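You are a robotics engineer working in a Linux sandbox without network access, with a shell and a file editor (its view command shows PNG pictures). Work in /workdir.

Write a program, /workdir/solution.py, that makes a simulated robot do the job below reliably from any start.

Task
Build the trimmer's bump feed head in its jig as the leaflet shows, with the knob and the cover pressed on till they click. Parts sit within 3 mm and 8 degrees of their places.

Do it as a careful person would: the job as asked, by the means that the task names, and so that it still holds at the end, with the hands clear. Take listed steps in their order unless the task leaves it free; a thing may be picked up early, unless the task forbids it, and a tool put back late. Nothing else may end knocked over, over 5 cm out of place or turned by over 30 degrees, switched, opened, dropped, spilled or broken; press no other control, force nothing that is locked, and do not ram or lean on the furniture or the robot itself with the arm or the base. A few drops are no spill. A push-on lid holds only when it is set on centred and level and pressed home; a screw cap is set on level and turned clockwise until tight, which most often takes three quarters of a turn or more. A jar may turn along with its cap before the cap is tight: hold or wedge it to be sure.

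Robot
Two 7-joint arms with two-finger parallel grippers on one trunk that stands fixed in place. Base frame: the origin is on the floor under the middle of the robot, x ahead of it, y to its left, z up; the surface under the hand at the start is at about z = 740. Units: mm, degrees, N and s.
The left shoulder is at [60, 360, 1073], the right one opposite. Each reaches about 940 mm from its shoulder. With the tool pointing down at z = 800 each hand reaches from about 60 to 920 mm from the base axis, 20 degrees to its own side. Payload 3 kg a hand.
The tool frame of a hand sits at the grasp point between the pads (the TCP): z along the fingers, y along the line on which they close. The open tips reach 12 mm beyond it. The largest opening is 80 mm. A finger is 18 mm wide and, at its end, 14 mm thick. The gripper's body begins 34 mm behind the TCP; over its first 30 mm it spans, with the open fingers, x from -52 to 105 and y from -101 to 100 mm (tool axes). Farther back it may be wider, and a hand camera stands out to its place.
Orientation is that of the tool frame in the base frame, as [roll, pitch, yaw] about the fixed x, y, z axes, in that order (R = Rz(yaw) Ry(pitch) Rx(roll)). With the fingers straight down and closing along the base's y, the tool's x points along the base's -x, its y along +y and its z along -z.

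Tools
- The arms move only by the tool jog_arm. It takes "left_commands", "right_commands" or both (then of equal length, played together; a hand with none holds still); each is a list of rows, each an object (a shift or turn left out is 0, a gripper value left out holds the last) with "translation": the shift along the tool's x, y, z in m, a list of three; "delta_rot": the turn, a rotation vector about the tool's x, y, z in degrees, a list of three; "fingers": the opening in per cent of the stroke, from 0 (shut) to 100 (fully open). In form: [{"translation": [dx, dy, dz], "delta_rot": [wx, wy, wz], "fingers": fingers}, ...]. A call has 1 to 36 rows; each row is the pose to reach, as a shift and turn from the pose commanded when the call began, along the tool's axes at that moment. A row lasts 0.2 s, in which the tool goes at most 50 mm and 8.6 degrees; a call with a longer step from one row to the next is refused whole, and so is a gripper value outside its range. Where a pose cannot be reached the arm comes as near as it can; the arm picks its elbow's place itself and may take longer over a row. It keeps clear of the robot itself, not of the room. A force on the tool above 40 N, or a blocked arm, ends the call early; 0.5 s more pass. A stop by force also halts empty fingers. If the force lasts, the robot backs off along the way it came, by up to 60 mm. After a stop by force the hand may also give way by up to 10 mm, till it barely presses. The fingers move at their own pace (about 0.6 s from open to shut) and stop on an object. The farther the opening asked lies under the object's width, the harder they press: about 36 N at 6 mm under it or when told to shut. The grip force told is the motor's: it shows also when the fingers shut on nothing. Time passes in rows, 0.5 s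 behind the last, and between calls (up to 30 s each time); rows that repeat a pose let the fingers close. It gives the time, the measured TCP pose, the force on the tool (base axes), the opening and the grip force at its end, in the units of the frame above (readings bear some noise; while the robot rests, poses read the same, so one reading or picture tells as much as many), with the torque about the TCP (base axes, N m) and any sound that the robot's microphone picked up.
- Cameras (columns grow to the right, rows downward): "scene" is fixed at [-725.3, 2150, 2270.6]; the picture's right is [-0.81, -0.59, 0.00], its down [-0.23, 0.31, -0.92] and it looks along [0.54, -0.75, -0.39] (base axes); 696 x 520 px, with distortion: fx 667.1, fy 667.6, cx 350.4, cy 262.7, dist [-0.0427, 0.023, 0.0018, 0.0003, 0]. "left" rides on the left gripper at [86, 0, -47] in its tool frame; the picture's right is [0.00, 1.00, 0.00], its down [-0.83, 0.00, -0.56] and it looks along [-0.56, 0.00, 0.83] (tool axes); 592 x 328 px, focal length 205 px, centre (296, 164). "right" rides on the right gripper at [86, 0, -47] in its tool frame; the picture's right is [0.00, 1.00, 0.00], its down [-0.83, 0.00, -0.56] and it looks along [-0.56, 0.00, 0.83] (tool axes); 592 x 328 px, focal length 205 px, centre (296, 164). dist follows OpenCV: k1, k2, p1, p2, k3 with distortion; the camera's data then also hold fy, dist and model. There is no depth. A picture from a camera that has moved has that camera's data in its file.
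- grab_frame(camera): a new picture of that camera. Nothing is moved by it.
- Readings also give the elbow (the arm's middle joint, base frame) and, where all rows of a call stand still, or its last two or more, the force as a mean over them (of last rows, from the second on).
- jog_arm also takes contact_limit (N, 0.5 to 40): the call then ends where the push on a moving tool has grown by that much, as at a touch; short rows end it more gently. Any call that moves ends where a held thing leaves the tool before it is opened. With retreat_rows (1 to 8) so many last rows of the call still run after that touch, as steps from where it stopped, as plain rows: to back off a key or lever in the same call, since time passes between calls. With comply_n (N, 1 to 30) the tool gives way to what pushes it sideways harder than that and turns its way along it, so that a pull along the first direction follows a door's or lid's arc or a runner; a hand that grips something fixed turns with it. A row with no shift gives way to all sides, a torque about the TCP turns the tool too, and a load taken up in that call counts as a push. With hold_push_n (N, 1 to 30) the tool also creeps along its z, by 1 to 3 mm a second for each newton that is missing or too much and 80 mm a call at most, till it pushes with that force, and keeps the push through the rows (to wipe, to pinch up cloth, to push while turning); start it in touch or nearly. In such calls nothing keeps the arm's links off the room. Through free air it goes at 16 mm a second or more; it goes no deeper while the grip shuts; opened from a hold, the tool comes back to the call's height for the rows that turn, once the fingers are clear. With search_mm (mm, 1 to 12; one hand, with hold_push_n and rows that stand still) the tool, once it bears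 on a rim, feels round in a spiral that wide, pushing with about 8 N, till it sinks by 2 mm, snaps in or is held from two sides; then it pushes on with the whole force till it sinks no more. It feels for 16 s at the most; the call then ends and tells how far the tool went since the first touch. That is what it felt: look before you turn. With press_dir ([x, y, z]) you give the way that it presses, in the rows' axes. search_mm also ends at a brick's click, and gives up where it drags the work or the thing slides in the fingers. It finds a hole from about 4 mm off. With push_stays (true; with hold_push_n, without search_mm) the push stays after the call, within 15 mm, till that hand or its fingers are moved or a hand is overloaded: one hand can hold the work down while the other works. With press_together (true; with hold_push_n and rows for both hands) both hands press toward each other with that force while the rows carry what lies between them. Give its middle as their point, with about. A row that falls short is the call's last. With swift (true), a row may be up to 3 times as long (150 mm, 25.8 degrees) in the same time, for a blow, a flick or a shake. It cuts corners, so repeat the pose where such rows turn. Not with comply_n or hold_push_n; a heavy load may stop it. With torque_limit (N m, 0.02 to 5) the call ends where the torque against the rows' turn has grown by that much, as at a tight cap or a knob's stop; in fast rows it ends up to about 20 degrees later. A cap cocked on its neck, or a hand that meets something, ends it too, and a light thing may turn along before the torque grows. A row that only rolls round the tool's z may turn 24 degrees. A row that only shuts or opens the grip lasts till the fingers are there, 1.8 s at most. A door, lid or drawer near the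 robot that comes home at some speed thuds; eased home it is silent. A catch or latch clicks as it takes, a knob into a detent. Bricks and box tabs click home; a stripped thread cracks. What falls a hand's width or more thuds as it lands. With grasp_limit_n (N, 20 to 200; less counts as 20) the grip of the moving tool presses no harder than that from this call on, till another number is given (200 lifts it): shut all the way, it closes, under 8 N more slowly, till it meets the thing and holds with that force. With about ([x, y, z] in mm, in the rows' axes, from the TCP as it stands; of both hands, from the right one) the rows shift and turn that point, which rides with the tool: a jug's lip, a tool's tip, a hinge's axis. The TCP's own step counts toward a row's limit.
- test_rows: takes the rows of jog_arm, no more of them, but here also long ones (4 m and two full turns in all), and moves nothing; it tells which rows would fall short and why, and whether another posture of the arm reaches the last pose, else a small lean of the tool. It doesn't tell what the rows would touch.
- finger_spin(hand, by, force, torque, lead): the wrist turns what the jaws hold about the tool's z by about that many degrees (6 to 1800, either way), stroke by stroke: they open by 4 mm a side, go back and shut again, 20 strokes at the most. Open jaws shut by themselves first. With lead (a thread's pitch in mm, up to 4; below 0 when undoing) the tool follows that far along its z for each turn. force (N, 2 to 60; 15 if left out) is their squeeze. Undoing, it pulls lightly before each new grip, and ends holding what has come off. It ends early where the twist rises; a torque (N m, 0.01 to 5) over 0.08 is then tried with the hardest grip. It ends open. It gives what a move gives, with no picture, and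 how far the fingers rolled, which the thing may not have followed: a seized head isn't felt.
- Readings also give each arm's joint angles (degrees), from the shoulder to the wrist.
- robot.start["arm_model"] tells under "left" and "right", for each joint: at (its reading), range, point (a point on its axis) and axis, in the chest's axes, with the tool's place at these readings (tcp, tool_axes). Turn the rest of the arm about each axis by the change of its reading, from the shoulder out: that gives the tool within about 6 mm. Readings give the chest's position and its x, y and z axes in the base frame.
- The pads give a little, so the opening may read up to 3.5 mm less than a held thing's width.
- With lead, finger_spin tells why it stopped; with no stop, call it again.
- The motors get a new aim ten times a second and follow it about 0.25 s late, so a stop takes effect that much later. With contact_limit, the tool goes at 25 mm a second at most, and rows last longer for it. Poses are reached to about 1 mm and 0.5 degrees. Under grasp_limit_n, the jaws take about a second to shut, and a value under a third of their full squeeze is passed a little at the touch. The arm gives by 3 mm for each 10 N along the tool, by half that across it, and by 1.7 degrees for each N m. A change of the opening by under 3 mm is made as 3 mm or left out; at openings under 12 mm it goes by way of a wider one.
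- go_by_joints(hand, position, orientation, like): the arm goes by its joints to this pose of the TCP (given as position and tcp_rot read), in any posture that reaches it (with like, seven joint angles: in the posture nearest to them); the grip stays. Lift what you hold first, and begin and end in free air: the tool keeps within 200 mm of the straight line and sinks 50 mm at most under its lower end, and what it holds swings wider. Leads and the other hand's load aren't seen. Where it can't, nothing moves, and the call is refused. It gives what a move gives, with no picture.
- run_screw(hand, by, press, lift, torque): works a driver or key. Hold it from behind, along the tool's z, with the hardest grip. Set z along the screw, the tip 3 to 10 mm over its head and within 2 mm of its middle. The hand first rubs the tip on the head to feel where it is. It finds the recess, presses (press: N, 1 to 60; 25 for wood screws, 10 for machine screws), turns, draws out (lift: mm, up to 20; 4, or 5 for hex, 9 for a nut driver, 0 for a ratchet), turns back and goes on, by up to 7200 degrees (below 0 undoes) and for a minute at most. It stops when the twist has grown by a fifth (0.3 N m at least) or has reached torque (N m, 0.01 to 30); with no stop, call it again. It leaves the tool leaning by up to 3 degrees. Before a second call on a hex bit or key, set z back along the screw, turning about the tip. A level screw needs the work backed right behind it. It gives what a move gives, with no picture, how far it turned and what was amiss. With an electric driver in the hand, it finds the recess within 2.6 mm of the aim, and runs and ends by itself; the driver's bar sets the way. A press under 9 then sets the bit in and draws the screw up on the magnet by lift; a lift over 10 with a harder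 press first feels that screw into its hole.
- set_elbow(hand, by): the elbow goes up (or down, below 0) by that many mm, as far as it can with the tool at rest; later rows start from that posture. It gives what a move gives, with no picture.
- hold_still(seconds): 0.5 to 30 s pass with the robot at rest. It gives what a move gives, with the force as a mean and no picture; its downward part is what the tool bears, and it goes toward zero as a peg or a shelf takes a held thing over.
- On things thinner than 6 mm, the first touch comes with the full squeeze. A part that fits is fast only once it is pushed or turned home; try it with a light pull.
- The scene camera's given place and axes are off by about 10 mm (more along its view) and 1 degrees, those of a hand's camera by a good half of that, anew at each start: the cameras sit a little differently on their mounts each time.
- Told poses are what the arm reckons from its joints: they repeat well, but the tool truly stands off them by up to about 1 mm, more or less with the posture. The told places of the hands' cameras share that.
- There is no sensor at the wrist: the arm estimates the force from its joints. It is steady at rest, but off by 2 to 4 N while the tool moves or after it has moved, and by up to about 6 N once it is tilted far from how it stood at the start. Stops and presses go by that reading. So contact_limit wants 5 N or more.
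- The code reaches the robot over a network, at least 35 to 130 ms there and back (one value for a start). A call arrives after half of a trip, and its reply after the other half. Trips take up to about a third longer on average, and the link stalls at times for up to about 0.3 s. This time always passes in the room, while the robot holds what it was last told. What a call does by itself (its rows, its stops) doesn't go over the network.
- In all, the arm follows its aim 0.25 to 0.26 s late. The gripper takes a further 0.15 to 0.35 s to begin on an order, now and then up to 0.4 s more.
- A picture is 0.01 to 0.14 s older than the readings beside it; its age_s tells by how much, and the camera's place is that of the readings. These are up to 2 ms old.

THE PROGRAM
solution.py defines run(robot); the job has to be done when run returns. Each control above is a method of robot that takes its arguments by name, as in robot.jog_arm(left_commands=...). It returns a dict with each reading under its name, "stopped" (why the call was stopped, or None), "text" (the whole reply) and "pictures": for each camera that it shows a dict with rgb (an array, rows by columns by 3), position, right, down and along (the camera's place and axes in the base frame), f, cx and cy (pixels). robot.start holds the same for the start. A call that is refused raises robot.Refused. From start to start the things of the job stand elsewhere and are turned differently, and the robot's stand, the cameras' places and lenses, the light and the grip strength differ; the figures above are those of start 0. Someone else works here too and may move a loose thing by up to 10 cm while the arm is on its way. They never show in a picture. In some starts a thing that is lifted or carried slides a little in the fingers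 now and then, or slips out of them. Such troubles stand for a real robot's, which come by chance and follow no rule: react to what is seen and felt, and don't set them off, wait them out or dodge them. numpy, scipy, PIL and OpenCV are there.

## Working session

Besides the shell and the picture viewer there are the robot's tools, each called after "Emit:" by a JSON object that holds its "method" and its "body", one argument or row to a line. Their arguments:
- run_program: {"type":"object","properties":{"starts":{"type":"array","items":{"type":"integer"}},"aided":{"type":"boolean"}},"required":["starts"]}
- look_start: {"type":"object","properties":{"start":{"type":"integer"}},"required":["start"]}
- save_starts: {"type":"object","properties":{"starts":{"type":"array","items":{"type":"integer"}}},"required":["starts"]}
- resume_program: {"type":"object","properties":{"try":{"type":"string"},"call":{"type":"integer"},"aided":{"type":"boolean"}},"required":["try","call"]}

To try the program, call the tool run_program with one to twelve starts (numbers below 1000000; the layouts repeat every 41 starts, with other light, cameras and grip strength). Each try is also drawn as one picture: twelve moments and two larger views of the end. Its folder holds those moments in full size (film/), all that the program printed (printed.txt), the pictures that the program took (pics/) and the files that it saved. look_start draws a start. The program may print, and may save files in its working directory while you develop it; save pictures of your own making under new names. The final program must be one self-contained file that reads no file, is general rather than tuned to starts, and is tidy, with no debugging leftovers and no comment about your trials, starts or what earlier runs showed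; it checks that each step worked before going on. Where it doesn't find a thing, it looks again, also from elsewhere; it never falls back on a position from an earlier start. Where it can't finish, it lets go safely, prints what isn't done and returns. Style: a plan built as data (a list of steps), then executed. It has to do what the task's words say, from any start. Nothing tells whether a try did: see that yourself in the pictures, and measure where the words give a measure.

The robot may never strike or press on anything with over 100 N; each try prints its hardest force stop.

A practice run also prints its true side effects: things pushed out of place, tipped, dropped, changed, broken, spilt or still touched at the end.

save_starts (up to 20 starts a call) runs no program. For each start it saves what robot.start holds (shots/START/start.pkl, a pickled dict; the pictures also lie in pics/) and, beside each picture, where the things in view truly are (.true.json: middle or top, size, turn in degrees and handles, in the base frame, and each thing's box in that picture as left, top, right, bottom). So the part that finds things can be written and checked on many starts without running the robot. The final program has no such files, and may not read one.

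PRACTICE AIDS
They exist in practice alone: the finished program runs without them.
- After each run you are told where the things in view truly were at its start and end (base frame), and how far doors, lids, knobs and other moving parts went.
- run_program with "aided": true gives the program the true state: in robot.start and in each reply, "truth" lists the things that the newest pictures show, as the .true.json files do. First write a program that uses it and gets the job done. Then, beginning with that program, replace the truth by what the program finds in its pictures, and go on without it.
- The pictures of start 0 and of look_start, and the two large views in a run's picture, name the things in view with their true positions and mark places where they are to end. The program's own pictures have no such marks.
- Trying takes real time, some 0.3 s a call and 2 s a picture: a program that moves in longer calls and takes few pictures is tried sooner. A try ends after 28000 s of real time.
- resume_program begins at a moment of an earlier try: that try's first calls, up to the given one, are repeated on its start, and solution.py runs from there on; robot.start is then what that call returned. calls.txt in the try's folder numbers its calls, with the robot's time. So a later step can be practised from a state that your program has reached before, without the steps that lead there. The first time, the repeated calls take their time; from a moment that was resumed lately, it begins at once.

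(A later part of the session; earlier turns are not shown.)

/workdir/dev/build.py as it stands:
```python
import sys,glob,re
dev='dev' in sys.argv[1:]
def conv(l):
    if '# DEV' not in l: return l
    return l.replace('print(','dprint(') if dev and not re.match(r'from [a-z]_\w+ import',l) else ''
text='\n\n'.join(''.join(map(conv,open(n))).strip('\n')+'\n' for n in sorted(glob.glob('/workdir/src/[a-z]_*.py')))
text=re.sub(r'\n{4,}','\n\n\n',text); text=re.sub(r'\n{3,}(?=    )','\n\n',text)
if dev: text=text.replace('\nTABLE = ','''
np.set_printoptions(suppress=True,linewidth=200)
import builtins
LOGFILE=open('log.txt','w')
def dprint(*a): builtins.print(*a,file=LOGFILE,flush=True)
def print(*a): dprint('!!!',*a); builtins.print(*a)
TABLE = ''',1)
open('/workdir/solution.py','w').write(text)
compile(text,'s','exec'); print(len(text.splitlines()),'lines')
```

Emit:
{"method": "run_program", "body": {
  "starts": [11,12,13,14,15,16,17,18,19,20,21,22],
  "aided": true
}}

```text
start 11: the program ran to its end; ended at 9 s after 5 calls; force stops 0; side effects: none; picture: runs/022_start11/film.png
truly, at the start (base frame, mm): arbor bolt middle [641.0, -178.0, 770.0], turned -62.0 degrees; line eyelet middle [841.0, 92.0, 744.0], turned -92.0 degrees; line eyelet middle [691.0, 88.0, 763.0], turned 167.0 degrees; bump spring middle [653.0, 213.0, 752.0], turned -9.0 degrees; wound line spool middle [750.0, 110.0, 772.0], turned -90.0 degrees; bump knob middle [596.0, 36.0, 761.0], turned -27.0 degrees; trimmer head cover middle [775.0, -188.0, 763.0], turned -74.0 degrees; trimmer head housing middle [695.0, -70.0, 776.0], turned -90.0 degrees; trimmer head kit board middle [715.0, -70.0, 758.0], turned -90.0 degrees; orange t-shirt middle [684.0,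 -472.0, 777.0], its own corners (two of the hem, then the upper outer ends) [[612.0, -471.0, 741.0], [683.0, -458.0, 742.0], [736.0, -561.0, 741.0], [635.0, -398.0, 742.0]], the middle of its top edge [773.0, -483.0, 745.0], 18% lying open
truly, at the end (base frame, mm): arbor bolt middle [641.0, -178.0, 770.0], turned -62.0 degrees; line eyelet middle [841.0, 92.0, 744.0], turned -92.0 degrees; line eyelet middle [691.0, 88.0, 763.0], turned 167.0 degrees; bump spring middle [653.0, 213.0, 752.0], turned -9.0 degrees; wound line spool middle [750.0, 110.0, 772.0], turned -90.0 degrees; bump knob middle [596.0, 36.0, 761.0], turned -27.0 degrees; trimmer head cover middle [775.0, -188.0, 763.0], turned -74.0 degrees; orange t-shirt middle [684.0, -472.0, 777.0], its own corners (two of the hem, then the upper outer ends) [[612.0, -471.0, 741.0], [683.0, -458.0, 742.0], [736.0, -561.0, 741.0], [635.0, -398.0, 742.0]], the middle of its top edge [773.0, -483.0, 745.0], 18% lying open; trimmer head housing middle [695.0, -70.0, 776.0], turned -90.0 degrees
Traceback (most recent call last):
  File "solution.py", line 1832, in run
    builder.log('=====', steps[0].words)  # DEV
    ~~~~~~~~~~~^^^^^^^^^^^^^^^^^^^^^^^^^
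  File "solution.py", line 1576, in log
    dprint(f"[{self.rig.count} t{self.rig.state['t']:.0f}]", *words)  # DEV
               ^^^^^^^^^^^^^^
AttributeError: 'Rig' object has no attribute 'count'

start 12: the program ran to its end; ended at 10 s after 6 calls; force stops 0; side effects: none; picture: runs/022_start12/film.png
truly, at the start (base frame, mm): arbor bolt middle [703.0, -190.0, 770.0], turned -37.0 degrees; line eyelet middle [641.0, 42.0, 763.0], turned 37.0 degrees; line eyelet middle [763.0, 158.0, 763.0], turned 10.0 degrees; bump spring middle [521.0, 106.0, 753.0], turned 165.0 degrees; wound line spool middle [700.0, 110.0, 772.0], turned -90.0 degrees; bump knob middle [551.0, -29.0, 763.0], turned 9.0 degrees; trimmer head cover middle [617.0, -247.0, 768.0], turned 170.0 degrees; trimmer head housing middle [645.0, -70.0, 776.0], turned -90.0 degrees; trimmer head kit board middle [665.0, -70.0, 758.0], turned -90.0 degrees; orange t-shirt middle [634.0, -472.0, 777.0], its own corners (two of the hem, then the upper outer ends) [[562.0, -471.0, 741.0], [633.0, -458.0, 742.0], [686.0, -561.0, 741.0], [585.0, -398.0, 742.0]], the middle of its top edge [723.0, -483.0, 745.0], 18% lying open; bump feed head leaflet middle [892.0, -50.0, 873.0], turned -93.0 degrees
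truly, at the end (base frame, mm): arbor bolt middle [703.0, -190.0, 770.0], turned -37.0 degrees; line eyelet middle [641.0, 42.0, 763.0], turned 37.0 degrees; line eyelet middle [763.0, 158.0, 763.0], turned 10.0 degrees; bump spring middle [521.0, 106.0, 753.0], turned 165.0 degrees; wound line spool middle [700.0, 110.0, 772.0], turned -90.0 degrees; bump knob middle [551.0, -29.0, 763.0], turned 9.0 degrees; trimmer head cover middle [617.0, -247.0, 768.0], turned 170.0 degrees; orange t-shirt middle [634.0, -472.0, 777.0], its own corners (two of the hem, then the upper outer ends) [[562.0, -471.0, 741.0], [633.0, -458.0, 742.0], [686.0, -561.0, 741.0], [585.0, -398.0, 742.0]], the middle of its top edge [723.0, -483.0, 745.0], 18% lying open; trimmer head housing middle [645.0, -70.0, 776.0], turned -90.0 degrees; trimmer head kit board middle [665.0, -70.0, 758.0], turned -90.0 degrees
Traceback (most recent call last):
  File "solution.py", line 1832, in run
    builder.log('=====', steps[0].words)  # DEV
    ~~~~~~~~~~~^^^^^^^^^^^^^^^^^^^^^^^^^
  File "solution.py", line 1576, in log
    dprint(f"[{self.rig.count} t{self.rig.state['t']:.0f}]", *words)  # DEV
               ^^^^^^^^^^^^^^
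AttributeError: 'Rig' object has no attribute 'count'

start 13: the program ran to its end; ended at 10 s after 5 calls; force stops 0; side effects: none; picture: runs/022_start13/film.png
truly, at the start (base frame, mm): arbor bolt middle [750.0, 119.0, 770.0], turned 130.0 degrees; line eyelet middle [652.0, 95.0, 744.0], turned -174.0 degrees; line eyelet middle [666.0, 141.0, 744.0], turned 72.0 degrees; bump spring middle [830.0, -185.0, 767.0], turned 117.0 degrees; wound line spool middle [771.0, 7.0, 772.0], turned 82.0 degrees; bump knob middle [672.0, -274.0, 767.0], turned -169.0 degrees; trimmer head cover middle [795.0, -300.0, 769.0], turned -90.0 degrees; trimmer head housing middle [745.0, -120.0, 776.0], turned -90.0 degrees; trimmer head kit board middle [765.0, -120.0, 758.0], turned -90.0 degrees; orange t-shirt middle [734.0, -522.0, 777.0], its own corners (two of the hem, then the upper outer ends) [[662.0, -521.0, 741.0], [733.0, -508.0, 742.0], [786.0, -611.0, 741.0], [685.0, -448.0, 742.0]], the middle of its top edge [823.0, -533.0, 745.0], 18% lying open
truly, at the end (base frame, mm): arbor bolt middle [750.0, 119.0, 770.0], turned 130.0 degrees; line eyelet middle [652.0, 95.0, 744.0], turned -174.0 degrees; line eyelet middle [666.0, 141.0, 744.0], turned 72.0 degrees; bump spring middle [830.0, -185.0, 767.0], turned 117.0 degrees; wound line spool middle [771.0, 7.0, 772.0], turned 82.0 degrees; bump knob middle [672.0, -274.0, 767.0], turned -169.0 degrees; trimmer head cover middle [795.0, -300.0, 769.0], turned -90.0 degrees; orange t-shirt middle [734.0, -522.0, 777.0], its own corners (two of the hem, then the upper outer ends) [[662.0, -521.0, 741.0], [733.0, -508.0, 742.0], [786.0, -611.0, 741.0], [685.0, -448.0, 742.0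]], the middle of its top edge [823.0, -533.0, 745.0], 18% lying open; trimmer head housing middle [745.0, -120.0, 776.0], turned -90.0 degrees; trimmer head kit board middle [765.0, -120.0, 758.0], turned -90.0 degrees
Traceback (most recent call last):
  File "solution.py", line 1832, in run
    builder.log('=====', steps[0].words)  # DEV
    ~~~~~~~~~~~^^^^^^^^^^^^^^^^^^^^^^^^^
  File "solution.py", line 1576, in log
    dprint(f"[{self.rig.count} t{self.rig.state['t']:.0f}]", *words)  # DEV
               ^^^^^^^^^^^^^^
AttributeError: 'Rig' object has no attribute 'count'

start 14: the program ran to its end; ended at 9 s after 5 calls; force stops 0; side effects: none; picture: runs/022_start14/film.png
truly, at the start (base frame, mm): arbor bolt middle [581.0, -11.0, 756.0], turned 153.0 degrees; line eyelet middle [594.0, 114.0, 749.0], turned 35.0 degrees; line eyelet middle [718.0, 157.0, 763.0], turned -48.0 degrees; bump spring middle [798.0, -48.0, 767.0], turned 140.0 degrees; wound line spool middle [587.0, 192.0, 766.0], turned 114.0 degrees; bump knob middle [626.0, -164.0, 767.0], turned -30.0 degrees; trimmer head cover middle [745.0, -150.0, 769.0], turned -90.0 degrees; trimmer head housing middle [695.0, 30.0, 776.0], turned -90.0 degrees; trimmer head kit board middle [715.0, 30.0, 758.0], turned -90.0 degrees; orange t-shirt middle [684.0, -372.0, 777.0], its own corners (two of the hem, then the upper outer ends) [[613.0, -371.0, 741.0], [683.0, -358.0, 742.0], [736.0, -461.0, 741.0], [635.0, -298.0, 742.0]], the middle of its top edge [773.0, -383.0, 745.0], 18% lying open
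truly, at the end (base frame, mm): arbor bolt middle [581.0, -11.0, 756.0], turned 153.0 degrees; line eyelet middle [594.0, 114.0, 749.0], turned 35.0 degrees; line eyelet middle [718.0, 157.0, 763.0], turned -48.0 degrees; bump spring middle [798.0, -48.0, 767.0], turned 140.0 degrees; wound line spool middle [587.0, 192.0, 766.0], turned 114.0 degrees; bump knob middle [626.0, -164.0, 767.0], turned -30.0 degrees; trimmer head cover middle [745.0, -150.0, 769.0], turned -90.0 degrees; orange t-shirt middle [684.0, -372.0, 777.0], its own corners (two of the hem, then the upper outer ends) [[613.0, -371.0, 741.0], [683.0, -358.0, 742.0], [736.0, -461.0, 741.0], [635.0, -298.0, 742.0]], the middle of its top edge [773.0, -383.0, 745.0], 18% lying open
Traceback (most recent call last):
  File "solution.py", line 1832, in run
    builder.log('=====', steps[0].words)  # DEV
    ~~~~~~~~~~~^^^^^^^^^^^^^^^^^^^^^^^^^
  File "solution.py", line 1576, in log
    dprint(f"[{self.rig.count} t{self.rig.state['t']:.0f}]", *words)  # DEV
               ^^^^^^^^^^^^^^
AttributeError: 'Rig' object has no attribute 'count'

start 15: the program ran to its end; ended at 9 s after 5 calls; force stops 0; side effects: none; picture: runs/022_start15/film.png
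truly, at the start (base frame, mm): arbor bolt middle [615.0, 147.0, 756.0], turned 150.0 degrees; line eyelet middle [616.0, 210.0, 749.0], turned 121.0 degrees; line eyelet middle [651.0, -70.0, 749.0], turned 62.0 degrees; bump spring middle [902.0, 92.0, 752.0], turned 89.0 degrees; wound line spool middle [800.0, 160.0, 772.0], turned -90.0 degrees; bump knob middle [646.0, 18.0, 761.0], turned -88.0 degrees; trimmer head cover middle [795.0, -200.0, 769.0], turned -90.0 degrees; trimmer head housing middle [745.0, -20.0, 776.0], turned -90.0 degrees; trimmer head kit board middle [765.0, -20.0, 758.0], turned -90.0 degrees; orange t-shirt middle [734.0, -422.0, 777.0], its own corners (two of the hem, then the upper outer ends) [[662.0, -421.0, 741.0], [733.0, -408.0, 742.0], [786.0, -511.0, 741.0], [685.0, -348.0, 742.0]], the middle of its top edge [823.0, -433.0, 745.0], 18% lying open
truly, at the end (base frame, mm): arbor bolt middle [615.0, 147.0, 756.0], turned 150.0 degrees; line eyelet middle [616.0, 210.0, 749.0], turned 121.0 degrees; line eyelet middle [651.0, -70.0, 749.0], turned 62.0 degrees; bump spring middle [902.0, 92.0, 752.0], turned 89.0 degrees; wound line spool middle [800.0, 160.0, 772.0], turned -90.0 degrees; bump knob middle [646.0, 18.0, 761.0], turned -88.0 degrees; trimmer head cover middle [795.0, -200.0, 769.0], turned -90.0 degrees; orange t-shirt middle [734.0, -422.0, 777.0], its own corners (two of the hem, then the upper outer ends) [[662.0, -421.0, 741.0], [733.0, -408.0, 742.0], [786.0, -511.0, 741.0], [685.0, -348.0, 742.0]], the middle of its top edge [823.0, -433.0, 745.0], 18% lying open
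Traceback (most recent call last):
  File "solution.py", line 1832, in run
    builder.log('=====', steps[0].words)  # DEV
    ~~~~~~~~~~~^^^^^^^^^^^^^^^^^^^^^^^^^
  File "solution.py", line 1576, in log
    dprint(f"[{self.rig.count} t{self.rig.state['t']:.0f}]", *words)  # DEV
               ^^^^^^^^^^^^^^
AttributeError: 'Rig' object has no attribute 'count'

start 16: the program ran to its end; ended at 3 s after 2 calls; force stops 0; side effects: none; picture: runs/022_start16/film.png
truly, at the start (base frame, mm): arbor bolt middle [484.0, -178.0, 756.0], turned 6.0 degrees; line eyelet middle [519.0, 73.0, 763.0], turned 38.0 degrees; line eyelet middle [470.0, 92.0, 749.0], turned 57.0 degrees; bump spring middle [525.0, 37.0, 767.0], turned -90.0 degrees; wound line spool middle [610.0, 44.0, 772.0], turned 113.0 degrees; bump knob middle [481.0, -73.0, 753.0], turned -170.0 degrees; trimmer head cover middle [550.0, -281.0, 760.0], turned 104.0 degrees; trimmer head housing middle [595.0, -70.0, 776.0], turned -90.0 degrees; trimmer head kit board middle [615.0, -70.0, 758.0], turned -90.0 degrees; orange t-shirt middle [584.0, -472.0, 777.0], its own corners (two of the hem, then the upper outer ends) [[512.0, -471.0, 741.0], [583.0, -458.0, 742.0], [636.0, -561.0, 741.0], [535.0, -398.0, 742.0]], the middle of its top edge [673.0, -483.0, 745.0], 18% lying open; bump feed head leaflet middle [878.0, -58.0, 873.0], turned -86.0 degrees
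truly, at the end (base frame, mm): arbor bolt middle [484.0, -178.0, 756.0], turned 6.0 degrees; line eyelet middle [519.0, 73.0, 763.0], turned 38.0 degrees; line eyelet middle [470.0, 92.0, 749.0], turned 57.0 degrees; bump spring middle [525.0, 37.0, 767.0], turned -90.0 degrees; wound line spool middle [610.0, 44.0, 772.0], turned 113.0 degrees; bump knob middle [481.0, -73.0, 753.0], turned -170.0 degrees; trimmer head cover middle [550.0, -281.0, 760.0], turned 104.0 degrees; trimmer head housing middle [595.0, -70.0, 776.0], turned -90.0 degrees; trimmer head kit board middle [615.0, -70.0, 758.0], turned -90.0 degrees; orange t-shirt middle [584.0, -472.0, 777.0], its own corners (two of the hem, then the upper outer ends) [[512.0, -471.0, 741.0], [583.0, -458.0, 742.0], [636.0, -561.0, 741.0], [535.0, -398.0, 742.0]], the middle of its top edge [673.0, -483.0, 745.0], 18% lying open
Traceback (most recent call last):
  File "solution.py", line 1832, in run
    builder.log('=====', steps[0].words)  # DEV
    ~~~~~~~~~~~^^^^^^^^^^^^^^^^^^^^^^^^^
  File "solution.py", line 1576, in log
    dprint(f"[{self.rig.count} t{self.rig.state['t']:.0f}]", *words)  # DEV
               ^^^^^^^^^^^^^^
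AttributeError: 'Rig' object has no attribute 'count'

start 17: the program ran to its end; ended at 7 s after 4 calls; force stops 0; side effects: none; picture: runs/022_start17/film.png
truly, at the start (base frame, mm): arbor bolt middle [585.0, -183.0, 756.0], turned -90.0 degrees; line eyelet middle [601.0, -41.0, 744.0], turned -175.0 degrees; line eyelet middle [808.0, 129.0, 763.0], turned 147.0 degrees; bump spring middle [772.0, -127.0, 767.0], turned 103.0 degrees; wound line spool middle [747.0, 214.0, 772.0], turned -42.0 degrees; bump knob middle [641.0, -215.0, 767.0], turned -157.0 degrees; trimmer head cover middle [745.0, -200.0, 769.0], turned -90.0 degrees; trimmer head housing middle [695.0, -20.0, 776.0], turned -90.0 degrees; orange t-shirt middle [684.0, -422.0, 777.0], its own corners (two of the hem, then the upper outer ends) [[612.0, -421.0, 741.0], [683.0, -408.0, 742.0], [736.0, -511.0, 741.0], [635.0, -348.0, 742.0]], the middle of its top edge [773.0, -433.0, 745.0], 18% lying open; trimmer head kit board middle [715.0, -20.0, 758.0], turned -90.0 degrees
truly, at the end (base frame, mm): arbor bolt middle [585.0, -183.0, 756.0], turned -90.0 degrees; line eyelet middle [601.0, -41.0, 744.0], turned -175.0 degrees; line eyelet middle [808.0, 129.0, 763.0], turned 147.0 degrees; bump spring middle [772.0, -127.0, 767.0], turned 103.0 degrees; wound line spool middle [747.0, 214.0, 772.0], turned -42.0 degrees; bump knob middle [641.0, -215.0, 767.0], turned -157.0 degrees; trimmer head cover middle [745.0, -200.0, 769.0], turned -90.0 degrees; orange t-shirt middle [684.0, -422.0, 777.0], its own corners (two of the hem, then the upper outer ends) [[612.0, -421.0, 741.0], [683.0, -408.0, 742.0], [736.0, -511.0, 741.0], [635.0, -348.0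, 742.0]], the middle of its top edge [773.0, -433.0, 745.0], 18% lying open
Traceback (most recent call last):
  File "solution.py", line 1832, in run
    builder.log('=====', steps[0].words)  # DEV
    ~~~~~~~~~~~^^^^^^^^^^^^^^^^^^^^^^^^^
  File "solution.py", line 1576, in log
    dprint(f"[{self.rig.count} t{self.rig.state['t']:.0f}]", *words)  # DEV
               ^^^^^^^^^^^^^^
AttributeError: 'Rig' object has no attribute 'count'

start 18: the program ran to its end; ended at 11 s after 5 calls; force stops 0; side effects: none; picture: runs/022_start18/film.png
truly, at the start (base frame, mm): arbor bolt middle [660.0, -74.0, 756.0], turned 37.0 degrees; line eyelet middle [881.0, -68.0, 749.0], turned 94.0 degrees; line eyelet middle [713.0, 245.0, 744.0], turned -122.0 degrees; bump spring middle [839.0, 111.0, 767.0], turned 149.0 degrees; wound line spool middle [770.0, 201.0, 772.0], turned -179.0 degrees; bump knob middle [628.0, 24.0, 753.0], turned 89.0 degrees; trimmer head cover middle [714.0, -180.0, 767.0], turned -152.0 degrees; orange t-shirt middle [734.0, -422.0, 777.0], its own corners (two of the hem, then the upper outer ends) [[662.0, -421.0, 741.0], [733.0, -408.0, 742.0], [786.0, -511.0, 741.0], [685.0, -348.0, 742.0]], the middle of its top edge [823.0, -433.0, 745.0], 18% lying open; trimmer head housing middle [745.0, -20.0, 776.0], turned -90.0 degrees; trimmer head kit board middle [765.0, -20.0, 758.0], turned -90.0 degrees
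truly, at the end (base frame, mm): arbor bolt middle [660.0, -74.0, 756.0], turned 37.0 degrees; line eyelet middle [881.0, -68.0, 749.0], turned 94.0 degrees; line eyelet middle [713.0, 245.0, 744.0], turned -122.0 degrees; bump spring middle [839.0, 111.0, 767.0], turned 149.0 degrees; wound line spool middle [770.0, 201.0, 772.0], turned -179.0 degrees; bump knob middle [628.0, 24.0, 753.0], turned 89.0 degrees; trimmer head cover middle [714.0, -180.0, 767.0], turned -152.0 degrees; orange t-shirt middle [734.0, -422.0, 777.0], its own corners (two of the hem, then the upper outer ends) [[662.0, -421.0, 741.0], [733.0, -408.0, 742.0], [786.0, -511.0, 741.0], [685.0, -348.0, 742.0]], the middle of its top edge [823.0, -433.0, 745.0], 18% lying open
Traceback (most recent call last):
  File "solution.py", line 1832, in run
    builder.log('=====', steps[0].words)  # DEV
    ~~~~~~~~~~~^^^^^^^^^^^^^^^^^^^^^^^^^
  File "solution.py", line 1576, in log
    dprint(f"[{self.rig.count} t{self.rig.state['t']:.0f}]", *words)  # DEV
               ^^^^^^^^^^^^^^
AttributeError: 'Rig' object has no attribute 'count'

start 19: the program ran to its end; ended at 1 s after 1 calls; force stops 0; side effects: none; picture: runs/022_start19/film.png
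truly, at the start (base frame, mm): arbor bolt middle [836.0, 73.0, 770.0], turned 116.0 degrees; line eyelet middle [691.0, -70.0, 744.0], turned -86.0 degrees; line eyelet middle [695.0, 41.0, 744.0], turned 68.0 degrees; bump spring middle [823.0, 151.0, 767.0], turned 108.0 degrees; wound line spool middle [670.0, 110.0, 758.0], turned -153.0 degrees; bump knob middle [729.0, -209.0, 767.0], turned -132.0 degrees; trimmer head cover middle [845.0, -250.0, 769.0], turned -90.0 degrees; trimmer head housing middle [795.0, -70.0, 776.0], turned -90.0 degrees
truly, at the end (base frame, mm): arbor bolt middle [836.0, 73.0, 770.0], turned 116.0 degrees; line eyelet middle [691.0, -70.0, 744.0], turned -86.0 degrees; line eyelet middle [695.0, 41.0, 744.0], turned 68.0 degrees; bump spring middle [823.0, 151.0, 767.0], turned 108.0 degrees; wound line spool middle [670.0, 110.0, 758.0], turned -153.0 degrees; bump knob middle [729.0, -209.0, 767.0], turned -132.0 degrees; trimmer head cover middle [845.0, -250.0, 769.0], turned -90.0 degrees; trimmer head housing middle [795.0, -70.0, 776.0], turned -90.0 degrees
Traceback (most recent call last):
  File "solution.py", line 1832, in run
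    builder.log('=====', steps[0].words)  # DEV
    ~~~~~~~~~~~^^^^^^^^^^^^^^^^^^^^^^^^^
  File "solution.py", line 1576, in log
    dprint(f"[{self.rig.count} t{self.rig.state['t']:.0f}]", *words)  # DEV
               ^^^^^^^^^^^^^^
AttributeError: 'Rig' object has no attribute 'count'

start 20: the program ran to its end; ended at 9 s after 5 calls; force stops 0; side effects: none; picture: runs/022_start20/film.png
truly, at the start (base frame, mm): arbor bolt middle [572.0, -148.0, 756.0], turned 19.0 degrees; line eyelet middle [803.0, -143.0, 744.0], turned -11.0 degrees; line eyelet middle [697.0, -75.0, 763.0], turned -105.0 degrees; bump spring middle [658.0, 96.0, 767.0], turned 114.0 degrees; wound line spool middle [641.0, -211.0, 772.0], turned -178.0 degrees; bump knob middle [808.0, 129.0, 761.0], turned 34.0 degrees; trimmer head cover middle [655.0, 200.0, 769.0], turned 90.0 degrees; trimmer head housing middle [705.0, 20.0, 776.0], turned 90.0 degrees; trimmer head kit board middle [685.0, 20.0, 758.0], turned 90.0 degrees; bump feed head leaflet middle [436.0, 4.0, 873.0], turned 89.0 degrees; orange t-shirt middle [715.0, 422.0, 777.0], its own corners (two of the hem, then the upper outer ends) [[787.0, 421.0, 741.0], [717.0, 408.0, 742.0], [664.0, 511.0, 741.0], [765.0, 348.0, 742.0]], the middle of its top edge [627.0, 433.0, 745.0], 18% lying open
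truly, at the end (base frame, mm): arbor bolt middle [572.0, -148.0, 756.0], turned 19.0 degrees; line eyelet middle [803.0, -143.0, 744.0], turned -11.0 degrees; line eyelet middle [697.0, -75.0, 763.0], turned -105.0 degrees; bump spring middle [658.0, 96.0, 767.0], turned 114.0 degrees; wound line spool middle [641.0, -211.0, 772.0], turned -178.0 degrees; bump knob middle [808.0, 129.0, 761.0], turned 34.0 degrees; trimmer head cover middle [655.0, 200.0, 769.0], turned 90.0 degrees; orange t-shirt middle [715.0, 422.0, 777.0], its own corners (two of the hem, then the upper outer ends) [[787.0, 421.0, 741.0], [717.0, 408.0, 742.0], [664.0, 511.0, 741.0], [765.0, 348.0, 742.0]], the middle of its top edge [627.0, 433.0, 745.0], 18% lying open
Traceback (most recent call last):
  File "solution.py", line 1832, in run
    builder.log('=====', steps[0].words)  # DEV
    ~~~~~~~~~~~^^^^^^^^^^^^^^^^^^^^^^^^^
  File "solution.py", line 1576, in log
    dprint(f"[{self.rig.count} t{self.rig.state['t']:.0f}]", *words)  # DEV
               ^^^^^^^^^^^^^^
AttributeError: 'Rig' object has no attribute 'count'

start 21: the program ran to its end; ended at 10 s after 5 calls; force stops 0; side effects: none; picture: runs/022_start21/film.png
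truly, at the start (base frame, mm): arbor bolt middle [709.0, -87.0, 774.0], turned 27.0 degrees; line eyelet middle [654.0, -45.0, 749.0], turned -50.0 degrees; line eyelet middle [671.0, 66.0, 763.0], turned 30.0 degrees; bump spring middle [896.0, 289.0, 752.0], turned 125.0 degrees; wound line spool middle [614.0, 173.0, 758.0], turned 72.0 degrees; bump knob middle [683.0, -156.0, 767.0], turned -115.0 degrees; trimmer head cover middle [795.0, -150.0, 769.0], turned -90.0 degrees; orange t-shirt middle [734.0, -372.0, 777.0], its own corners (two of the hem, then the upper outer ends) [[663.0, -371.0, 741.0], [733.0, -358.0, 742.0], [786.0, -461.0, 741.0], [685.0, -297.0, 742.0]], the middle of its top edge [823.0, -383.0, 745.0], 18% lying open; trimmer head housing middle [745.0, 30.0, 776.0], turned -90.0 degrees; trimmer head kit board middle [765.0, 30.0, 758.0], turned -90.0 degrees
truly, at the end (base frame, mm): arbor bolt middle [709.0, -87.0, 774.0], turned 27.0 degrees; line eyelet middle [654.0, -45.0, 749.0], turned -50.0 degrees; line eyelet middle [671.0, 66.0, 763.0], turned 30.0 degrees; bump spring middle [896.0, 289.0, 752.0], turned 125.0 degrees; wound line spool middle [614.0, 173.0, 758.0], turned 72.0 degrees; bump knob middle [683.0, -156.0, 767.0], turned -115.0 degrees; trimmer head cover middle [795.0, -150.0, 769.0], turned -90.0 degrees; orange t-shirt middle [734.0, -372.0, 777.0], its own corners (two of the hem, then the upper outer ends) [[663.0, -371.0, 741.0], [733.0, -358.0, 742.0], [786.0, -461.0, 741.0], [685.0, -297.0, 742.0]], the middle of its top edge [823.0, -383.0, 745.0], 18% lying open
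Traceback (most recent call last):
  File "solution.py", line 1832, in run
    builder.log('=====', steps[0].words)  # DEV
    ~~~~~~~~~~~^^^^^^^^^^^^^^^^^^^^^^^^^
  File "solution.py", line 1576, in log
    dprint(f"[{self.rig.count} t{self.rig.state['t']:.0f}]", *words)  # DEV
               ^^^^^^^^^^^^^^
AttributeError: 'Rig' object has no attribute 'count'

start 22: the program ran to its end; ended at 6 s after 4 calls; force stops 0; side effects: none; picture: runs/022_start22/film.png
truly, at the start (base frame, mm): arbor bolt middle [697.0, 107.0, 770.0], turned -14.0 degrees; line eyelet middle [825.0, 144.0, 749.0], turned -129.0 degrees; line eyelet middle [808.0, 253.0, 763.0], turned 53.0 degrees; bump spring middle [579.0, -75.0, 753.0], turned 96.0 degrees; wound line spool middle [572.0, 247.0, 758.0], turned -151.0 degrees; bump knob middle [773.0, 167.0, 767.0], turned 2.0 degrees; trimmer head cover middle [745.0, -150.0, 769.0], turned -90.0 degrees; orange t-shirt middle [684.0, -372.0, 777.0], its own corners (two of the hem, then the upper outer ends) [[613.0, -371.0, 741.0], [683.0, -358.0, 742.0], [736.0, -461.0, 741.0], [635.0, -297.0, 742.0]], the middle of its top edge [773.0, -383.0, 745.0], 18% lying open; trimmer head housing middle [695.0, 30.0, 776.0], turned -90.0 degrees; trimmer head kit board middle [715.0, 30.0, 758.0], turned -90.0 degrees
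truly, at the end (base frame, mm): arbor bolt middle [697.0, 107.0, 770.0], turned -14.0 degrees; line eyelet middle [825.0, 144.0, 749.0], turned -129.0 degrees; line eyelet middle [808.0, 253.0, 763.0], turned 53.0 degrees; bump spring middle [579.0, -75.0, 753.0], turned 96.0 degrees; wound line spool middle [572.0, 247.0, 758.0], turned -151.0 degrees; bump knob middle [773.0, 167.0, 767.0], turned 2.0 degrees; trimmer head cover middle [745.0, -150.0, 769.0], turned -90.0 degrees; orange t-shirt middle [684.0, -372.0, 777.0], its own corners (two of the hem, then the upper outer ends) [[613.0, -371.0, 741.0], [683.0, -358.0, 742.0], [736.0, -461.0, 741.0], [635.0, -297.0, 742.0]], the middle of its top edge [773.0, -383.0, 745.0], 18% lying open
Traceback (most recent call last):
  File "solution.py", line 1832, in run
    builder.log('=====', steps[0].words)  # DEV
    ~~~~~~~~~~~^^^^^^^^^^^^^^^^^^^^^^^^^
  File "solution.py", line 1576, in log
    dprint(f"[{self.rig.count} t{self.rig.state['t']:.0f}]", *words)  # DEV
               ^^^^^^^^^^^^^^
AttributeError: 'Rig' object has no attribute 'count'
```

```bash
cd /workdir && sed -i "s/\[{self.rig.count} t/[{getattr(self.rig, 'count', 0)} t/" src/j_job.py && python3 dev/build.py dev && rm -rf runs/022_* && python3 -m pyflakes solution.py 2>&1 | head; df -h /workdir | tail -1
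```

```text
1845 lines
python3.13: No module named pyflakes
/dev/vda        252G  3.1G   79G   4% /
```

Emit:
{"method": "run_program", "body": {
  "starts": [11,12,13,14,15,16,17,18,19,20,21,22],
  "aided": true
}}

```text
start 11: the program ran to its end; ended at 594 s after 352 calls; force stops 0; side effects: none; picture: runs/023_start11/film.png
truly, at the start (base frame, mm): arbor bolt middle [641.0, -178.0, 770.0], turned -62.0 degrees; line eyelet middle [841.0, 92.0, 744.0], turned -92.0 degrees; line eyelet middle [691.0, 88.0, 763.0], turned 167.0 degrees; bump spring middle [653.0, 213.0, 752.0], turned -9.0 degrees; wound line spool middle [750.0, 110.0, 772.0], turned -90.0 degrees; bump knob middle [596.0, 36.0, 761.0], turned -27.0 degrees; trimmer head cover middle [775.0, -188.0, 763.0], turned -74.0 degrees; trimmer head housing middle [695.0, -70.0, 776.0], turned -90.0 degrees; trimmer head kit board middle [715.0, -70.0, 758.0], turned -90.0 degrees; orange t-shirt middle [684.0, -472.0, 777.0], its own corners (two of the hem, then the upper outer ends) [[612.0, -471.0, 741.0], [683.0, -458.0, 742.0], [736.0, -561.0, 741.0], [635.0, -398.0, 742.0]], the middle of its top edge [773.0, -483.0, 745.0], 18% lying open
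truly, at the end (base frame, mm): line eyelet middle [696.0, -26.0, 789.0], turned -90.0 degrees; line eyelet middle [695.0, -114.0, 789.0], turned 90.0 degrees; wound line spool middle [696.0, -70.0, 792.0], turned -110.0 degrees; bump knob middle [696.0, -70.0, 809.0], turned 154.0 degrees; trimmer head cover middle [695.0, -70.0, 799.0], turned 90.0 degrees; orange t-shirt middle [684.0, -472.0, 777.0], its own corners (two of the hem, then the upper outer ends) [[612.0, -471.0, 741.0], [683.0, -458.0, 742.0], [736.0, -561.0, 741.0], [635.0, -398.0, 742.0]], the middle of its top edge [773.0, -483.0, 745.0], 18% lying open; trimmer head housing middle [695.0, -70.0, 776.0], turned -90.0 degrees

start 12: the program ran to its end; ended at 527 s after 313 calls; force stops 0; side effects: none; picture: runs/023_start12/film.png
truly, at the start (base frame, mm): arbor bolt middle [703.0, -190.0, 770.0], turned -37.0 degrees; line eyelet middle [641.0, 42.0, 763.0], turned 37.0 degrees; line eyelet middle [763.0, 158.0, 763.0], turned 10.0 degrees; bump spring middle [521.0, 106.0, 753.0], turned 165.0 degrees; wound line spool middle [700.0, 110.0, 772.0], turned -90.0 degrees; bump knob middle [551.0, -29.0, 763.0], turned 9.0 degrees; trimmer head cover middle [617.0, -247.0, 768.0], turned 170.0 degrees; trimmer head housing middle [645.0, -70.0, 776.0], turned -90.0 degrees; trimmer head kit board middle [665.0, -70.0, 758.0], turned -90.0 degrees; orange t-shirt middle [634.0, -472.0, 777.0], its own corners (two of the hem, then the upper outer ends) [[562.0, -471.0, 741.0], [633.0, -458.0, 742.0], [686.0, -561.0, 741.0], [585.0, -398.0, 742.0]], the middle of its top edge [723.0, -483.0, 745.0], 18% lying open; bump feed head leaflet middle [892.0, -50.0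, 873.0], turned -93.0 degrees
truly, at the end (base frame, mm): line eyelet middle [645.0, -26.0, 789.0], turned 90.0 degrees; line eyelet middle [645.0, -114.0, 789.0], turned 90.0 degrees; wound line spool middle [645.0, -71.0, 792.0], turned -149.0 degrees; bump knob middle [645.0, -71.0, 809.0], turned 169.0 degrees; trimmer head cover middle [645.0, -70.0, 799.0], turned -89.0 degrees; orange t-shirt middle [634.0, -472.0, 777.0], its own corners (two of the hem, then the upper outer ends) [[562.0, -471.0, 741.0], [633.0, -458.0, 742.0], [686.0, -561.0, 741.0], [585.0, -398.0, 742.0]], the middle of its top edge [723.0, -483.0, 745.0], 18% lying open; trimmer head housing middle [645.0, -70.0, 776.0], turned -90.0 degrees; trimmer head kit board middle [665.0, -70.0, 758.0], turned -90.0 degrees
To put the spring over the boss, it tries again: the spring is no longer where it was.

start 13: the program ran to its end; ended at 601 s after 334 calls; force stops 0; side effects: none; picture: runs/023_start13/film.png
truly, at the start (base frame, mm): arbor bolt middle [750.0, 119.0, 770.0], turned 130.0 degrees; line eyelet middle [652.0, 95.0, 744.0], turned -174.0 degrees; line eyelet middle [666.0, 141.0, 744.0], turned 72.0 degrees; bump spring middle [830.0, -185.0, 767.0], turned 117.0 degrees; wound line spool middle [771.0, 7.0, 772.0], turned 82.0 degrees; bump knob middle [672.0, -274.0, 767.0], turned -169.0 degrees; trimmer head cover middle [795.0, -300.0, 769.0], turned -90.0 degrees; trimmer head housing middle [745.0, -120.0, 776.0], turned -90.0 degrees; trimmer head kit board middle [765.0, -120.0, 758.0], turned -90.0 degrees; orange t-shirt middle [734.0, -522.0, 777.0], its own corners (two of the hem, then the upper outer ends) [[662.0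, -521.0, 741.0], [733.0, -508.0, 742.0], [786.0, -611.0, 741.0], [685.0, -448.0, 742.0]], the middle of its top edge [823.0, -533.0, 745.0], 18% lying open
truly, at the end (base frame, mm): arbor bolt middle [740.0, -124.0, 771.0], turned 90.0 degrees; line eyelet middle [740.0, -168.0, 789.0], turned 90.0 degrees; line eyelet middle [740.0, -80.0, 789.0], turned -90.0 degrees; bump spring middle [740.0, -123.0, 783.0], turned 86.0 degrees; wound line spool middle [740.0, -124.0, 792.0], turned 83.0 degrees; bump knob middle [740.0, -124.0, 809.0], turned 172.0 degrees; trimmer head cover middle [740.0, -124.0, 799.0], turned -90.0 degrees; orange t-shirt middle [734.0, -522.0, 777.0], its own corners (two of the hem, then the upper outer ends) [[662.0, -521.0, 741.0], [733.0, -508.0, 742.0], [786.0, -611.0, 741.0], [685.0, -448.0, 742.0]], the middle of its top edge [823.0, -533.0, 745.0], 18% lying open; trimmer head housing middle [740.0, -124.0, 776.0], turned -90.0 degrees; trimmer head kit board middle [759.0, -124.0, 758.0], turned -90.0 degrees

start 14: the program ran to its end; ended at 536 s after 322 calls; force stops 0; side effects: none; picture: runs/023_start14/film.png
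truly, at the start (base frame, mm): arbor bolt middle [581.0, -11.0, 756.0], turned 153.0 degrees; line eyelet middle [594.0, 114.0, 749.0], turned 35.0 degrees; line eyelet middle [718.0, 157.0, 763.0], turned -48.0 degrees; bump spring middle [798.0, -48.0, 767.0], turned 140.0 degrees; wound line spool middle [587.0, 192.0, 766.0], turned 114.0 degrees; bump knob middle [626.0, -164.0, 767.0], turned -30.0 degrees; trimmer head cover middle [745.0, -150.0, 769.0], turned -90.0 degrees; trimmer head housing middle [695.0, 30.0, 776.0], turned -90.0 degrees; trimmer head kit board middle [715.0, 30.0, 758.0], turned -90.0 degrees; orange t-shirt middle [684.0, -372.0, 777.0], its own corners (two of the hem, then the upper outer ends) [[613.0, -371.0, 741.0], [683.0, -358.0, 742.0], [736.0, -461.0, 741.0], [635.0, -298.0, 742.0]], the middle of its top edge [773.0, -383.0, 745.0], 18% lying open
truly, at the end (base frame, mm): line eyelet middle [694.0, -14.0, 789.0], turned 89.0 degrees; line eyelet middle [696.0, 74.0, 789.0], turned -91.0 degrees; wound line spool middle [695.0, 30.0, 792.0], turned 74.0 degrees; bump knob middle [695.0, 30.0, 809.0], turned -11.0 degrees; trimmer head cover middle [695.0, 30.0, 799.0], turned -91.0 degrees; orange t-shirt middle [684.0, -372.0, 777.0], its own corners (two of the hem, then the upper outer ends) [[613.0, -371.0, 741.0], [683.0, -358.0, 742.0], [736.0, -461.0, 741.0], [635.0, -298.0, 742.0]], the middle of its top edge [773.0, -383.0, 745.0], 18% lying open
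To put the spring over the boss, it tries again: the spring is no longer where it was.

start 15: the program ran to its end; ended at 617 s after 352 calls; force stops 0; side effects: none; picture: runs/023_start15/film.png
truly, at the start (base frame, mm): arbor bolt middle [615.0, 147.0, 756.0], turned 150.0 degrees; line eyelet middle [616.0, 210.0, 749.0], turned 121.0 degrees; line eyelet middle [651.0, -70.0, 749.0], turned 62.0 degrees; bump spring middle [902.0, 92.0, 752.0], turned 89.0 degrees; wound line spool middle [800.0, 160.0, 772.0], turned -90.0 degrees; bump knob middle [646.0, 18.0, 761.0], turned -88.0 degrees; trimmer head cover middle [795.0, -200.0, 769.0], turned -90.0 degrees; trimmer head housing middle [745.0, -20.0, 776.0], turned -90.0 degrees; trimmer head kit board middle [765.0, -20.0, 758.0], turned -90.0 degrees; orange t-shirt middle [734.0, -422.0, 777.0], its own corners (two of the hem, then the upper outer ends) [[662.0, -421.0, 741.0], [733.0, -408.0, 742.0], [786.0, -511.0, 741.0], [685.0, -348.0, 742.0]], the middle of its top edge [823.0, -433.0, 745.0], 18% lying open
truly, at the end (base frame, mm): line eyelet middle [745.0, -64.0, 789.0], turned 90.0 degrees; wound line spool middle [745.0, -21.0, 792.0], turned 110.0 degrees; bump knob middle [745.0, -21.0, 809.0], turned 152.0 degrees; trimmer head cover middle [745.0, -20.0, 799.0], turned -91.0 degrees; orange t-shirt middle [734.0, -422.0, 777.0], its own corners (two of the hem, then the upper outer ends) [[662.0, -421.0, 741.0], [733.0, -408.0, 742.0], [786.0, -511.0, 741.0], [685.0, -348.0, 742.0]], the middle of its top edge [823.0, -433.0, 745.0], 18% lying open
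To put the bolt into its socket, it tries again: the bolt does not go in.

start 16: the program ran to its end; ended at 449 s after 267 calls; force stops 0; side effects: none; picture: runs/023_start16/film.png
truly, at the start (base frame, mm): arbor bolt middle [484.0, -178.0, 756.0], turned 6.0 degrees; line eyelet middle [519.0, 73.0, 763.0], turned 38.0 degrees; line eyelet middle [470.0, 92.0, 749.0], turned 57.0 degrees; bump spring middle [525.0, 37.0, 767.0], turned -90.0 degrees; wound line spool middle [610.0, 44.0, 772.0], turned 113.0 degrees; bump knob middle [481.0, -73.0, 753.0], turned -170.0 degrees; trimmer head cover middle [550.0, -281.0, 760.0], turned 104.0 degrees; trimmer head housing middle [595.0, -70.0, 776.0], turned -90.0 degrees; trimmer head kit board middle [615.0, -70.0, 758.0], turned -90.0 degrees; orange t-shirt middle [584.0, -472.0, 777.0], its own corners (two of the hem, then the upper outer ends) [[512.0, -471.0, 741.0], [583.0, -458.0, 742.0], [636.0, -561.0, 741.0], [535.0, -398.0, 742.0]], the middle of its top edge [673.0, -483.0, 745.0], 18% lying open; bump feed head leaflet middle [878.0, -58.0, 873.0], turned -86.0 degrees
truly, at the end (base frame, mm): line eyelet middle [595.0, -114.0, 789.0], turned -90.0 degrees; line eyelet middle [595.0, -26.0, 789.0], turned -90.0 degrees; bump spring middle [596.0, -70.0, 783.0], turned 2.0 degrees; wound line spool middle [596.0, -69.0, 792.0], turned -87.0 degrees; bump knob middle [596.0, -69.0, 809.0], turned 31.0 degrees; trimmer head cover middle [595.0, -70.0, 799.0], turned 90.0 degrees; orange t-shirt middle [584.0, -472.0, 777.0], its own corners (two of the hem, then the upper outer ends) [[512.0, -471.0, 741.0], [583.0, -458.0, 742.0], [636.0, -561.0, 741.0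], [535.0, -398.0, 742.0]], the middle of its top edge [673.0, -483.0, 745.0], 18% lying open; trimmer head housing middle [595.0, -70.0, 776.0], turned -90.0 degrees; trimmer head kit board middle [615.0, -70.0, 758.0], turned -90.0 degrees

start 17: the program ran to its end; ended at 568 s after 332 calls; force stops 0; side effects: none; picture: runs/023_start17/film.png
truly, at the start (base frame, mm): arbor bolt middle [585.0, -183.0, 756.0], turned -90.0 degrees; line eyelet middle [601.0, -41.0, 744.0], turned -175.0 degrees; line eyelet middle [808.0, 129.0, 763.0], turned 147.0 degrees; bump spring middle [772.0, -127.0, 767.0], turned 103.0 degrees; wound line spool middle [747.0, 214.0, 772.0], turned -42.0 degrees; bump knob middle [641.0, -215.0, 767.0], turned -157.0 degrees; trimmer head cover middle [745.0, -200.0, 769.0], turned -90.0 degrees; trimmer head housing middle [695.0, -20.0, 776.0], turned -90.0 degrees; orange t-shirt middle [684.0, -422.0, 777.0], its own corners (two of the hem, then the upper outer ends) [[612.0, -421.0, 741.0], [683.0, -408.0, 742.0], [736.0, -511.0, 741.0], [635.0, -348.0, 742.0]], the middle of its top edge [773.0, -433.0, 745.0], 18% lying open; trimmer head kit board middle [715.0, -20.0, 758.0], turned -90.0 degrees
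truly, at the end (base frame, mm): line eyelet middle [695.0, 23.0, 789.0], turned 90.0 degrees; line eyelet middle [695.0, -64.0, 789.0], turned 90.0 degrees; bump spring middle [695.0, -20.0, 783.0], turned 148.0 degrees; wound line spool middle [696.0, -20.0, 792.0], turned 58.0 degrees; bump knob middle [696.0, -20.0, 809.0], turned -37.0 degrees; trimmer head cover middle [695.0, -20.0, 799.0], turned -90.0 degrees; orange t-shirt middle [684.0, -422.0, 777.0], its own corners (two of the hem, then the upper outer ends) [[612.0, -421.0, 741.0], [683.0, -408.0, 742.0], [736.0, -511.0, 741.0], [635.0, -348.0, 742.0]], the middle of its top edge [773.0, -433.0, 745.0], 18% lying open

start 18: the program ran to its end; ended at 640 s after 355 calls; force stops 0; side effects: none; picture: runs/023_start18/film.png
truly, at the start (base frame, mm): arbor bolt middle [660.0, -74.0, 756.0], turned 37.0 degrees; line eyelet middle [881.0, -68.0, 749.0], turned 94.0 degrees; line eyelet middle [713.0, 245.0, 744.0], turned -122.0 degrees; bump spring middle [839.0, 111.0, 767.0], turned 149.0 degrees; wound line spool middle [770.0, 201.0, 772.0], turned -179.0 degrees; bump knob middle [628.0, 24.0, 753.0], turned 89.0 degrees; trimmer head cover middle [714.0, -180.0, 767.0], turned -152.0 degrees; orange t-shirt middle [734.0, -422.0, 777.0], its own corners (two of the hem, then the upper outer ends) [[662.0, -421.0, 741.0], [733.0, -408.0, 742.0], [786.0, -511.0, 741.0], [685.0, -348.0, 742.0]], the middle of its top edge [823.0, -433.0, 745.0], 18% lying open; trimmer head housing middle [745.0, -20.0, 776.0], turned -90.0 degrees; trimmer head kit board middle [765.0, -20.0, 758.0], turned -90.0 degrees
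truly, at the end (base frame, mm): line eyelet middle [745.0, -64.0, 789.0], turned -90.0 degrees; line eyelet middle [745.0, 24.0, 789.0], turned 90.0 degrees; wound line spool middle [745.0, -19.0, 792.0], turned -180.0 degrees; bump knob middle [745.0, -19.0, 809.0], turned 29.0 degrees; trimmer head cover middle [745.0, -20.0, 799.0], turned -90.0 degrees; orange t-shirt middle [734.0, -422.0, 777.0], its own corners (two of the hem, then the upper outer ends) [[662.0, -421.0, 741.0], [733.0, -408.0, 742.0], [786.0, -511.0, 741.0], [685.0, -348.0, 742.0]], the middle of its top edge [823.0, -433.0, 745.0], 18% lying open

start 19: the program ran to its end; ended at 726 s after 417 calls; force stops 0; side effects: none; picture: runs/023_start19/film.png
truly, at the start (base frame, mm): arbor bolt middle [836.0, 73.0, 770.0], turned 116.0 degrees; line eyelet middle [691.0, -70.0, 744.0], turned -86.0 degrees; line eyelet middle [695.0, 41.0, 744.0], turned 68.0 degrees; bump spring middle [823.0, 151.0, 767.0], turned 108.0 degrees; wound line spool middle [670.0, 110.0, 758.0], turned -153.0 degrees; bump knob middle [729.0, -209.0, 767.0], turned -132.0 degrees; trimmer head cover middle [845.0, -250.0, 769.0], turned -90.0 degrees; trimmer head housing middle [795.0, -70.0, 776.0], turned -90.0 degrees
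truly, at the end (base frame, mm): arbor bolt middle [794.0, -70.0, 771.0], turned 90.0 degrees; line eyelet middle [794.0, -26.0, 789.0], turned -90.0 degrees; line eyelet middle [576.0, -29.0, 749.0], turned -30.0 degrees; bump spring middle [822.0, 151.0, 767.0], turned 108.0 degrees; wound line spool middle [619.0, 55.0, 758.0], turned -151.0 degrees; bump knob middle [728.0, -209.0, 767.0], turned -132.0 degrees; trimmer head cover middle [844.0, -250.0, 769.0], turned -90.0 degrees; orange t-shirt middle [784.0, -472.0, 777.0], its own corners (two of the hem, then the upper outer ends) [[712.0, -471.0, 741.0], [783.0, -458.0, 742.0], [836.0, -561.0, 741.0], [735.0, -398.0, 742.0]], the middle of its top edge [873.0, -483.0, 745.0], 18% lying open
Stopped: it did not work in any attempt. Not done: put an eyelet into the right slot; put the spring over the boss; put the spool in; press the knob on; press the cover on.

start 20: the program ran to its end; ended at 641 s after 356 calls; force stops 0; side effects: none; picture: runs/023_start20/film.png
truly, at the start (base frame, mm): arbor bolt middle [572.0, -148.0, 756.0], turned 19.0 degrees; line eyelet middle [803.0, -143.0, 744.0], turned -11.0 degrees; line eyelet middle [697.0, -75.0, 763.0], turned -105.0 degrees; bump spring middle [658.0, 96.0, 767.0], turned 114.0 degrees; wound line spool middle [641.0, -211.0, 772.0], turned -178.0 degrees; bump knob middle [808.0, 129.0, 761.0], turned 34.0 degrees; trimmer head cover middle [655.0, 200.0, 769.0], turned 90.0 degrees; trimmer head housing middle [705.0, 20.0, 776.0], turned 90.0 degrees; trimmer head kit board middle [685.0, 20.0, 758.0], turned 90.0 degrees; bump feed head leaflet middle [436.0, 4.0, 873.0], turned 89.0 degrees; orange t-shirt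 middle [715.0, 422.0, 777.0], its own corners (two of the hem, then the upper outer ends) [[787.0, 421.0, 741.0], [717.0, 408.0, 742.0], [664.0, 511.0, 741.0], [765.0, 348.0, 742.0]], the middle of its top edge [627.0, 433.0, 745.0], 18% lying open
truly, at the end (base frame, mm): line eyelet middle [703.0, -23.0, 789.0], turned 90.0 degrees; line eyelet middle [703.0, 64.0, 789.0], turned 90.0 degrees; wound line spool middle [703.0, 21.0, 792.0], turned -58.0 degrees; bump knob middle [703.0, 21.0, 809.0], turned -6.0 degrees; trimmer head cover middle [703.0, 20.0, 799.0], turned 89.0 degrees; orange t-shirt middle [715.0, 422.0, 777.0], its own corners (two of the hem, then the upper outer ends) [[787.0, 421.0, 741.0], [717.0, 408.0, 742.0], [664.0, 511.0, 741.0], [765.0, 348.0, 742.0]], the middle of its top edge [627.0, 433.0, 745.0], 18% lying open

start 21: the program ran to its end; ended at 565 s after 324 calls; force stops 0; side effects: none; picture: runs/023_start21/film.png
truly, at the start (base frame, mm): arbor bolt middle [709.0, -87.0, 774.0], turned 27.0 degrees; line eyelet middle [654.0, -45.0, 749.0], turned -50.0 degrees; line eyelet middle [671.0, 66.0, 763.0], turned 30.0 degrees; bump spring middle [896.0, 289.0, 752.0], turned 125.0 degrees; wound line spool middle [614.0, 173.0, 758.0], turned 72.0 degrees; bump knob middle [683.0, -156.0, 767.0], turned -115.0 degrees; trimmer head cover middle [795.0, -150.0, 769.0], turned -90.0 degrees; orange t-shirt middle [734.0, -372.0, 777.0], its own corners (two of the hem, then the upper outer ends) [[663.0, -371.0, 741.0], [733.0, -358.0, 742.0], [786.0, -461.0, 741.0], [685.0, -297.0, 742.0]], the middle of its top edge [823.0, -383.0, 745.0], 18% lying open; trimmer head housing middle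 [745.0, 30.0, 776.0], turned -90.0 degrees; trimmer head kit board middle [765.0, 30.0, 758.0], turned -90.0 degrees
truly, at the end (base frame, mm): line eyelet middle [746.0, 74.0, 789.0], turned 90.0 degrees; line eyelet middle [745.0, -14.0, 789.0], turned -90.0 degrees; bump spring middle [746.0, 30.0, 783.0], turned -143.0 degrees; wound line spool middle [746.0, 30.0, 792.0], turned 111.0 degrees; bump knob middle [746.0, 30.0, 809.0], turned 25.0 degrees; trimmer head cover middle [745.0, 30.0, 799.0], turned 90.0 degrees; orange t-shirt middle [734.0, -372.0, 777.0], its own corners (two of the hem, then the upper outer ends) [[663.0, -371.0, 741.0], [733.0, -358.0, 742.0], [786.0, -461.0, 741.0], [685.0, -297.0, 742.0]], the middle of its top edge [823.0, -383.0, 745.0], 18% lying open

start 22: the program ran to its end; ended at 551 s after 326 calls; force stops 0; side effects: none; picture: runs/023_start22/film.png
truly, at the start (base frame, mm): arbor bolt middle [697.0, 107.0, 770.0], turned -14.0 degrees; line eyelet middle [825.0, 144.0, 749.0], turned -129.0 degrees; line eyelet middle [808.0, 253.0, 763.0], turned 53.0 degrees; bump spring middle [579.0, -75.0, 753.0], turned 96.0 degrees; wound line spool middle [572.0, 247.0, 758.0], turned -151.0 degrees; bump knob middle [773.0, 167.0, 767.0], turned 2.0 degrees; trimmer head cover middle [745.0, -150.0, 769.0], turned -90.0 degrees; orange t-shirt middle [684.0, -372.0, 777.0], its own corners (two of the hem, then the upper outer ends) [[613.0, -371.0, 741.0], [683.0, -358.0, 742.0], [736.0, -461.0, 741.0], [635.0, -297.0, 742.0]], the middle of its top edge [773.0, -383.0, 745.0], 18% lying open; trimmer head housing middle [695.0, 30.0, 776.0], turned -90.0 degrees; trimmer head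 kit board middle [715.0, 30.0, 758.0], turned -90.0 degrees
truly, at the end (base frame, mm): line eyelet middle [693.0, -14.0, 789.0], turned -91.0 degrees; line eyelet middle [694.0, 74.0, 789.0], turned 89.0 degrees; wound line spool middle [694.0, 30.0, 792.0], turned 59.0 degrees; bump knob middle [694.0, 30.0, 809.0], turned 42.0 degrees; trimmer head cover middle [693.0, 30.0, 799.0], turned -91.0 degrees; orange t-shirt middle [684.0, -372.0, 777.0], its own corners (two of the hem, then the upper outer ends) [[613.0, -371.0, 741.0], [683.0, -358.0, 742.0], [736.0, -461.0, 741.0], [635.0, -297.0, 742.0]], the middle of its top edge [773.0, -383.0, 745.0], 18% lying open
To put the spool in, it tries again: the left arm did not get where it was sent: stopped (left hand): the held thing left the tool; the commanded pose is now the measured one.
```

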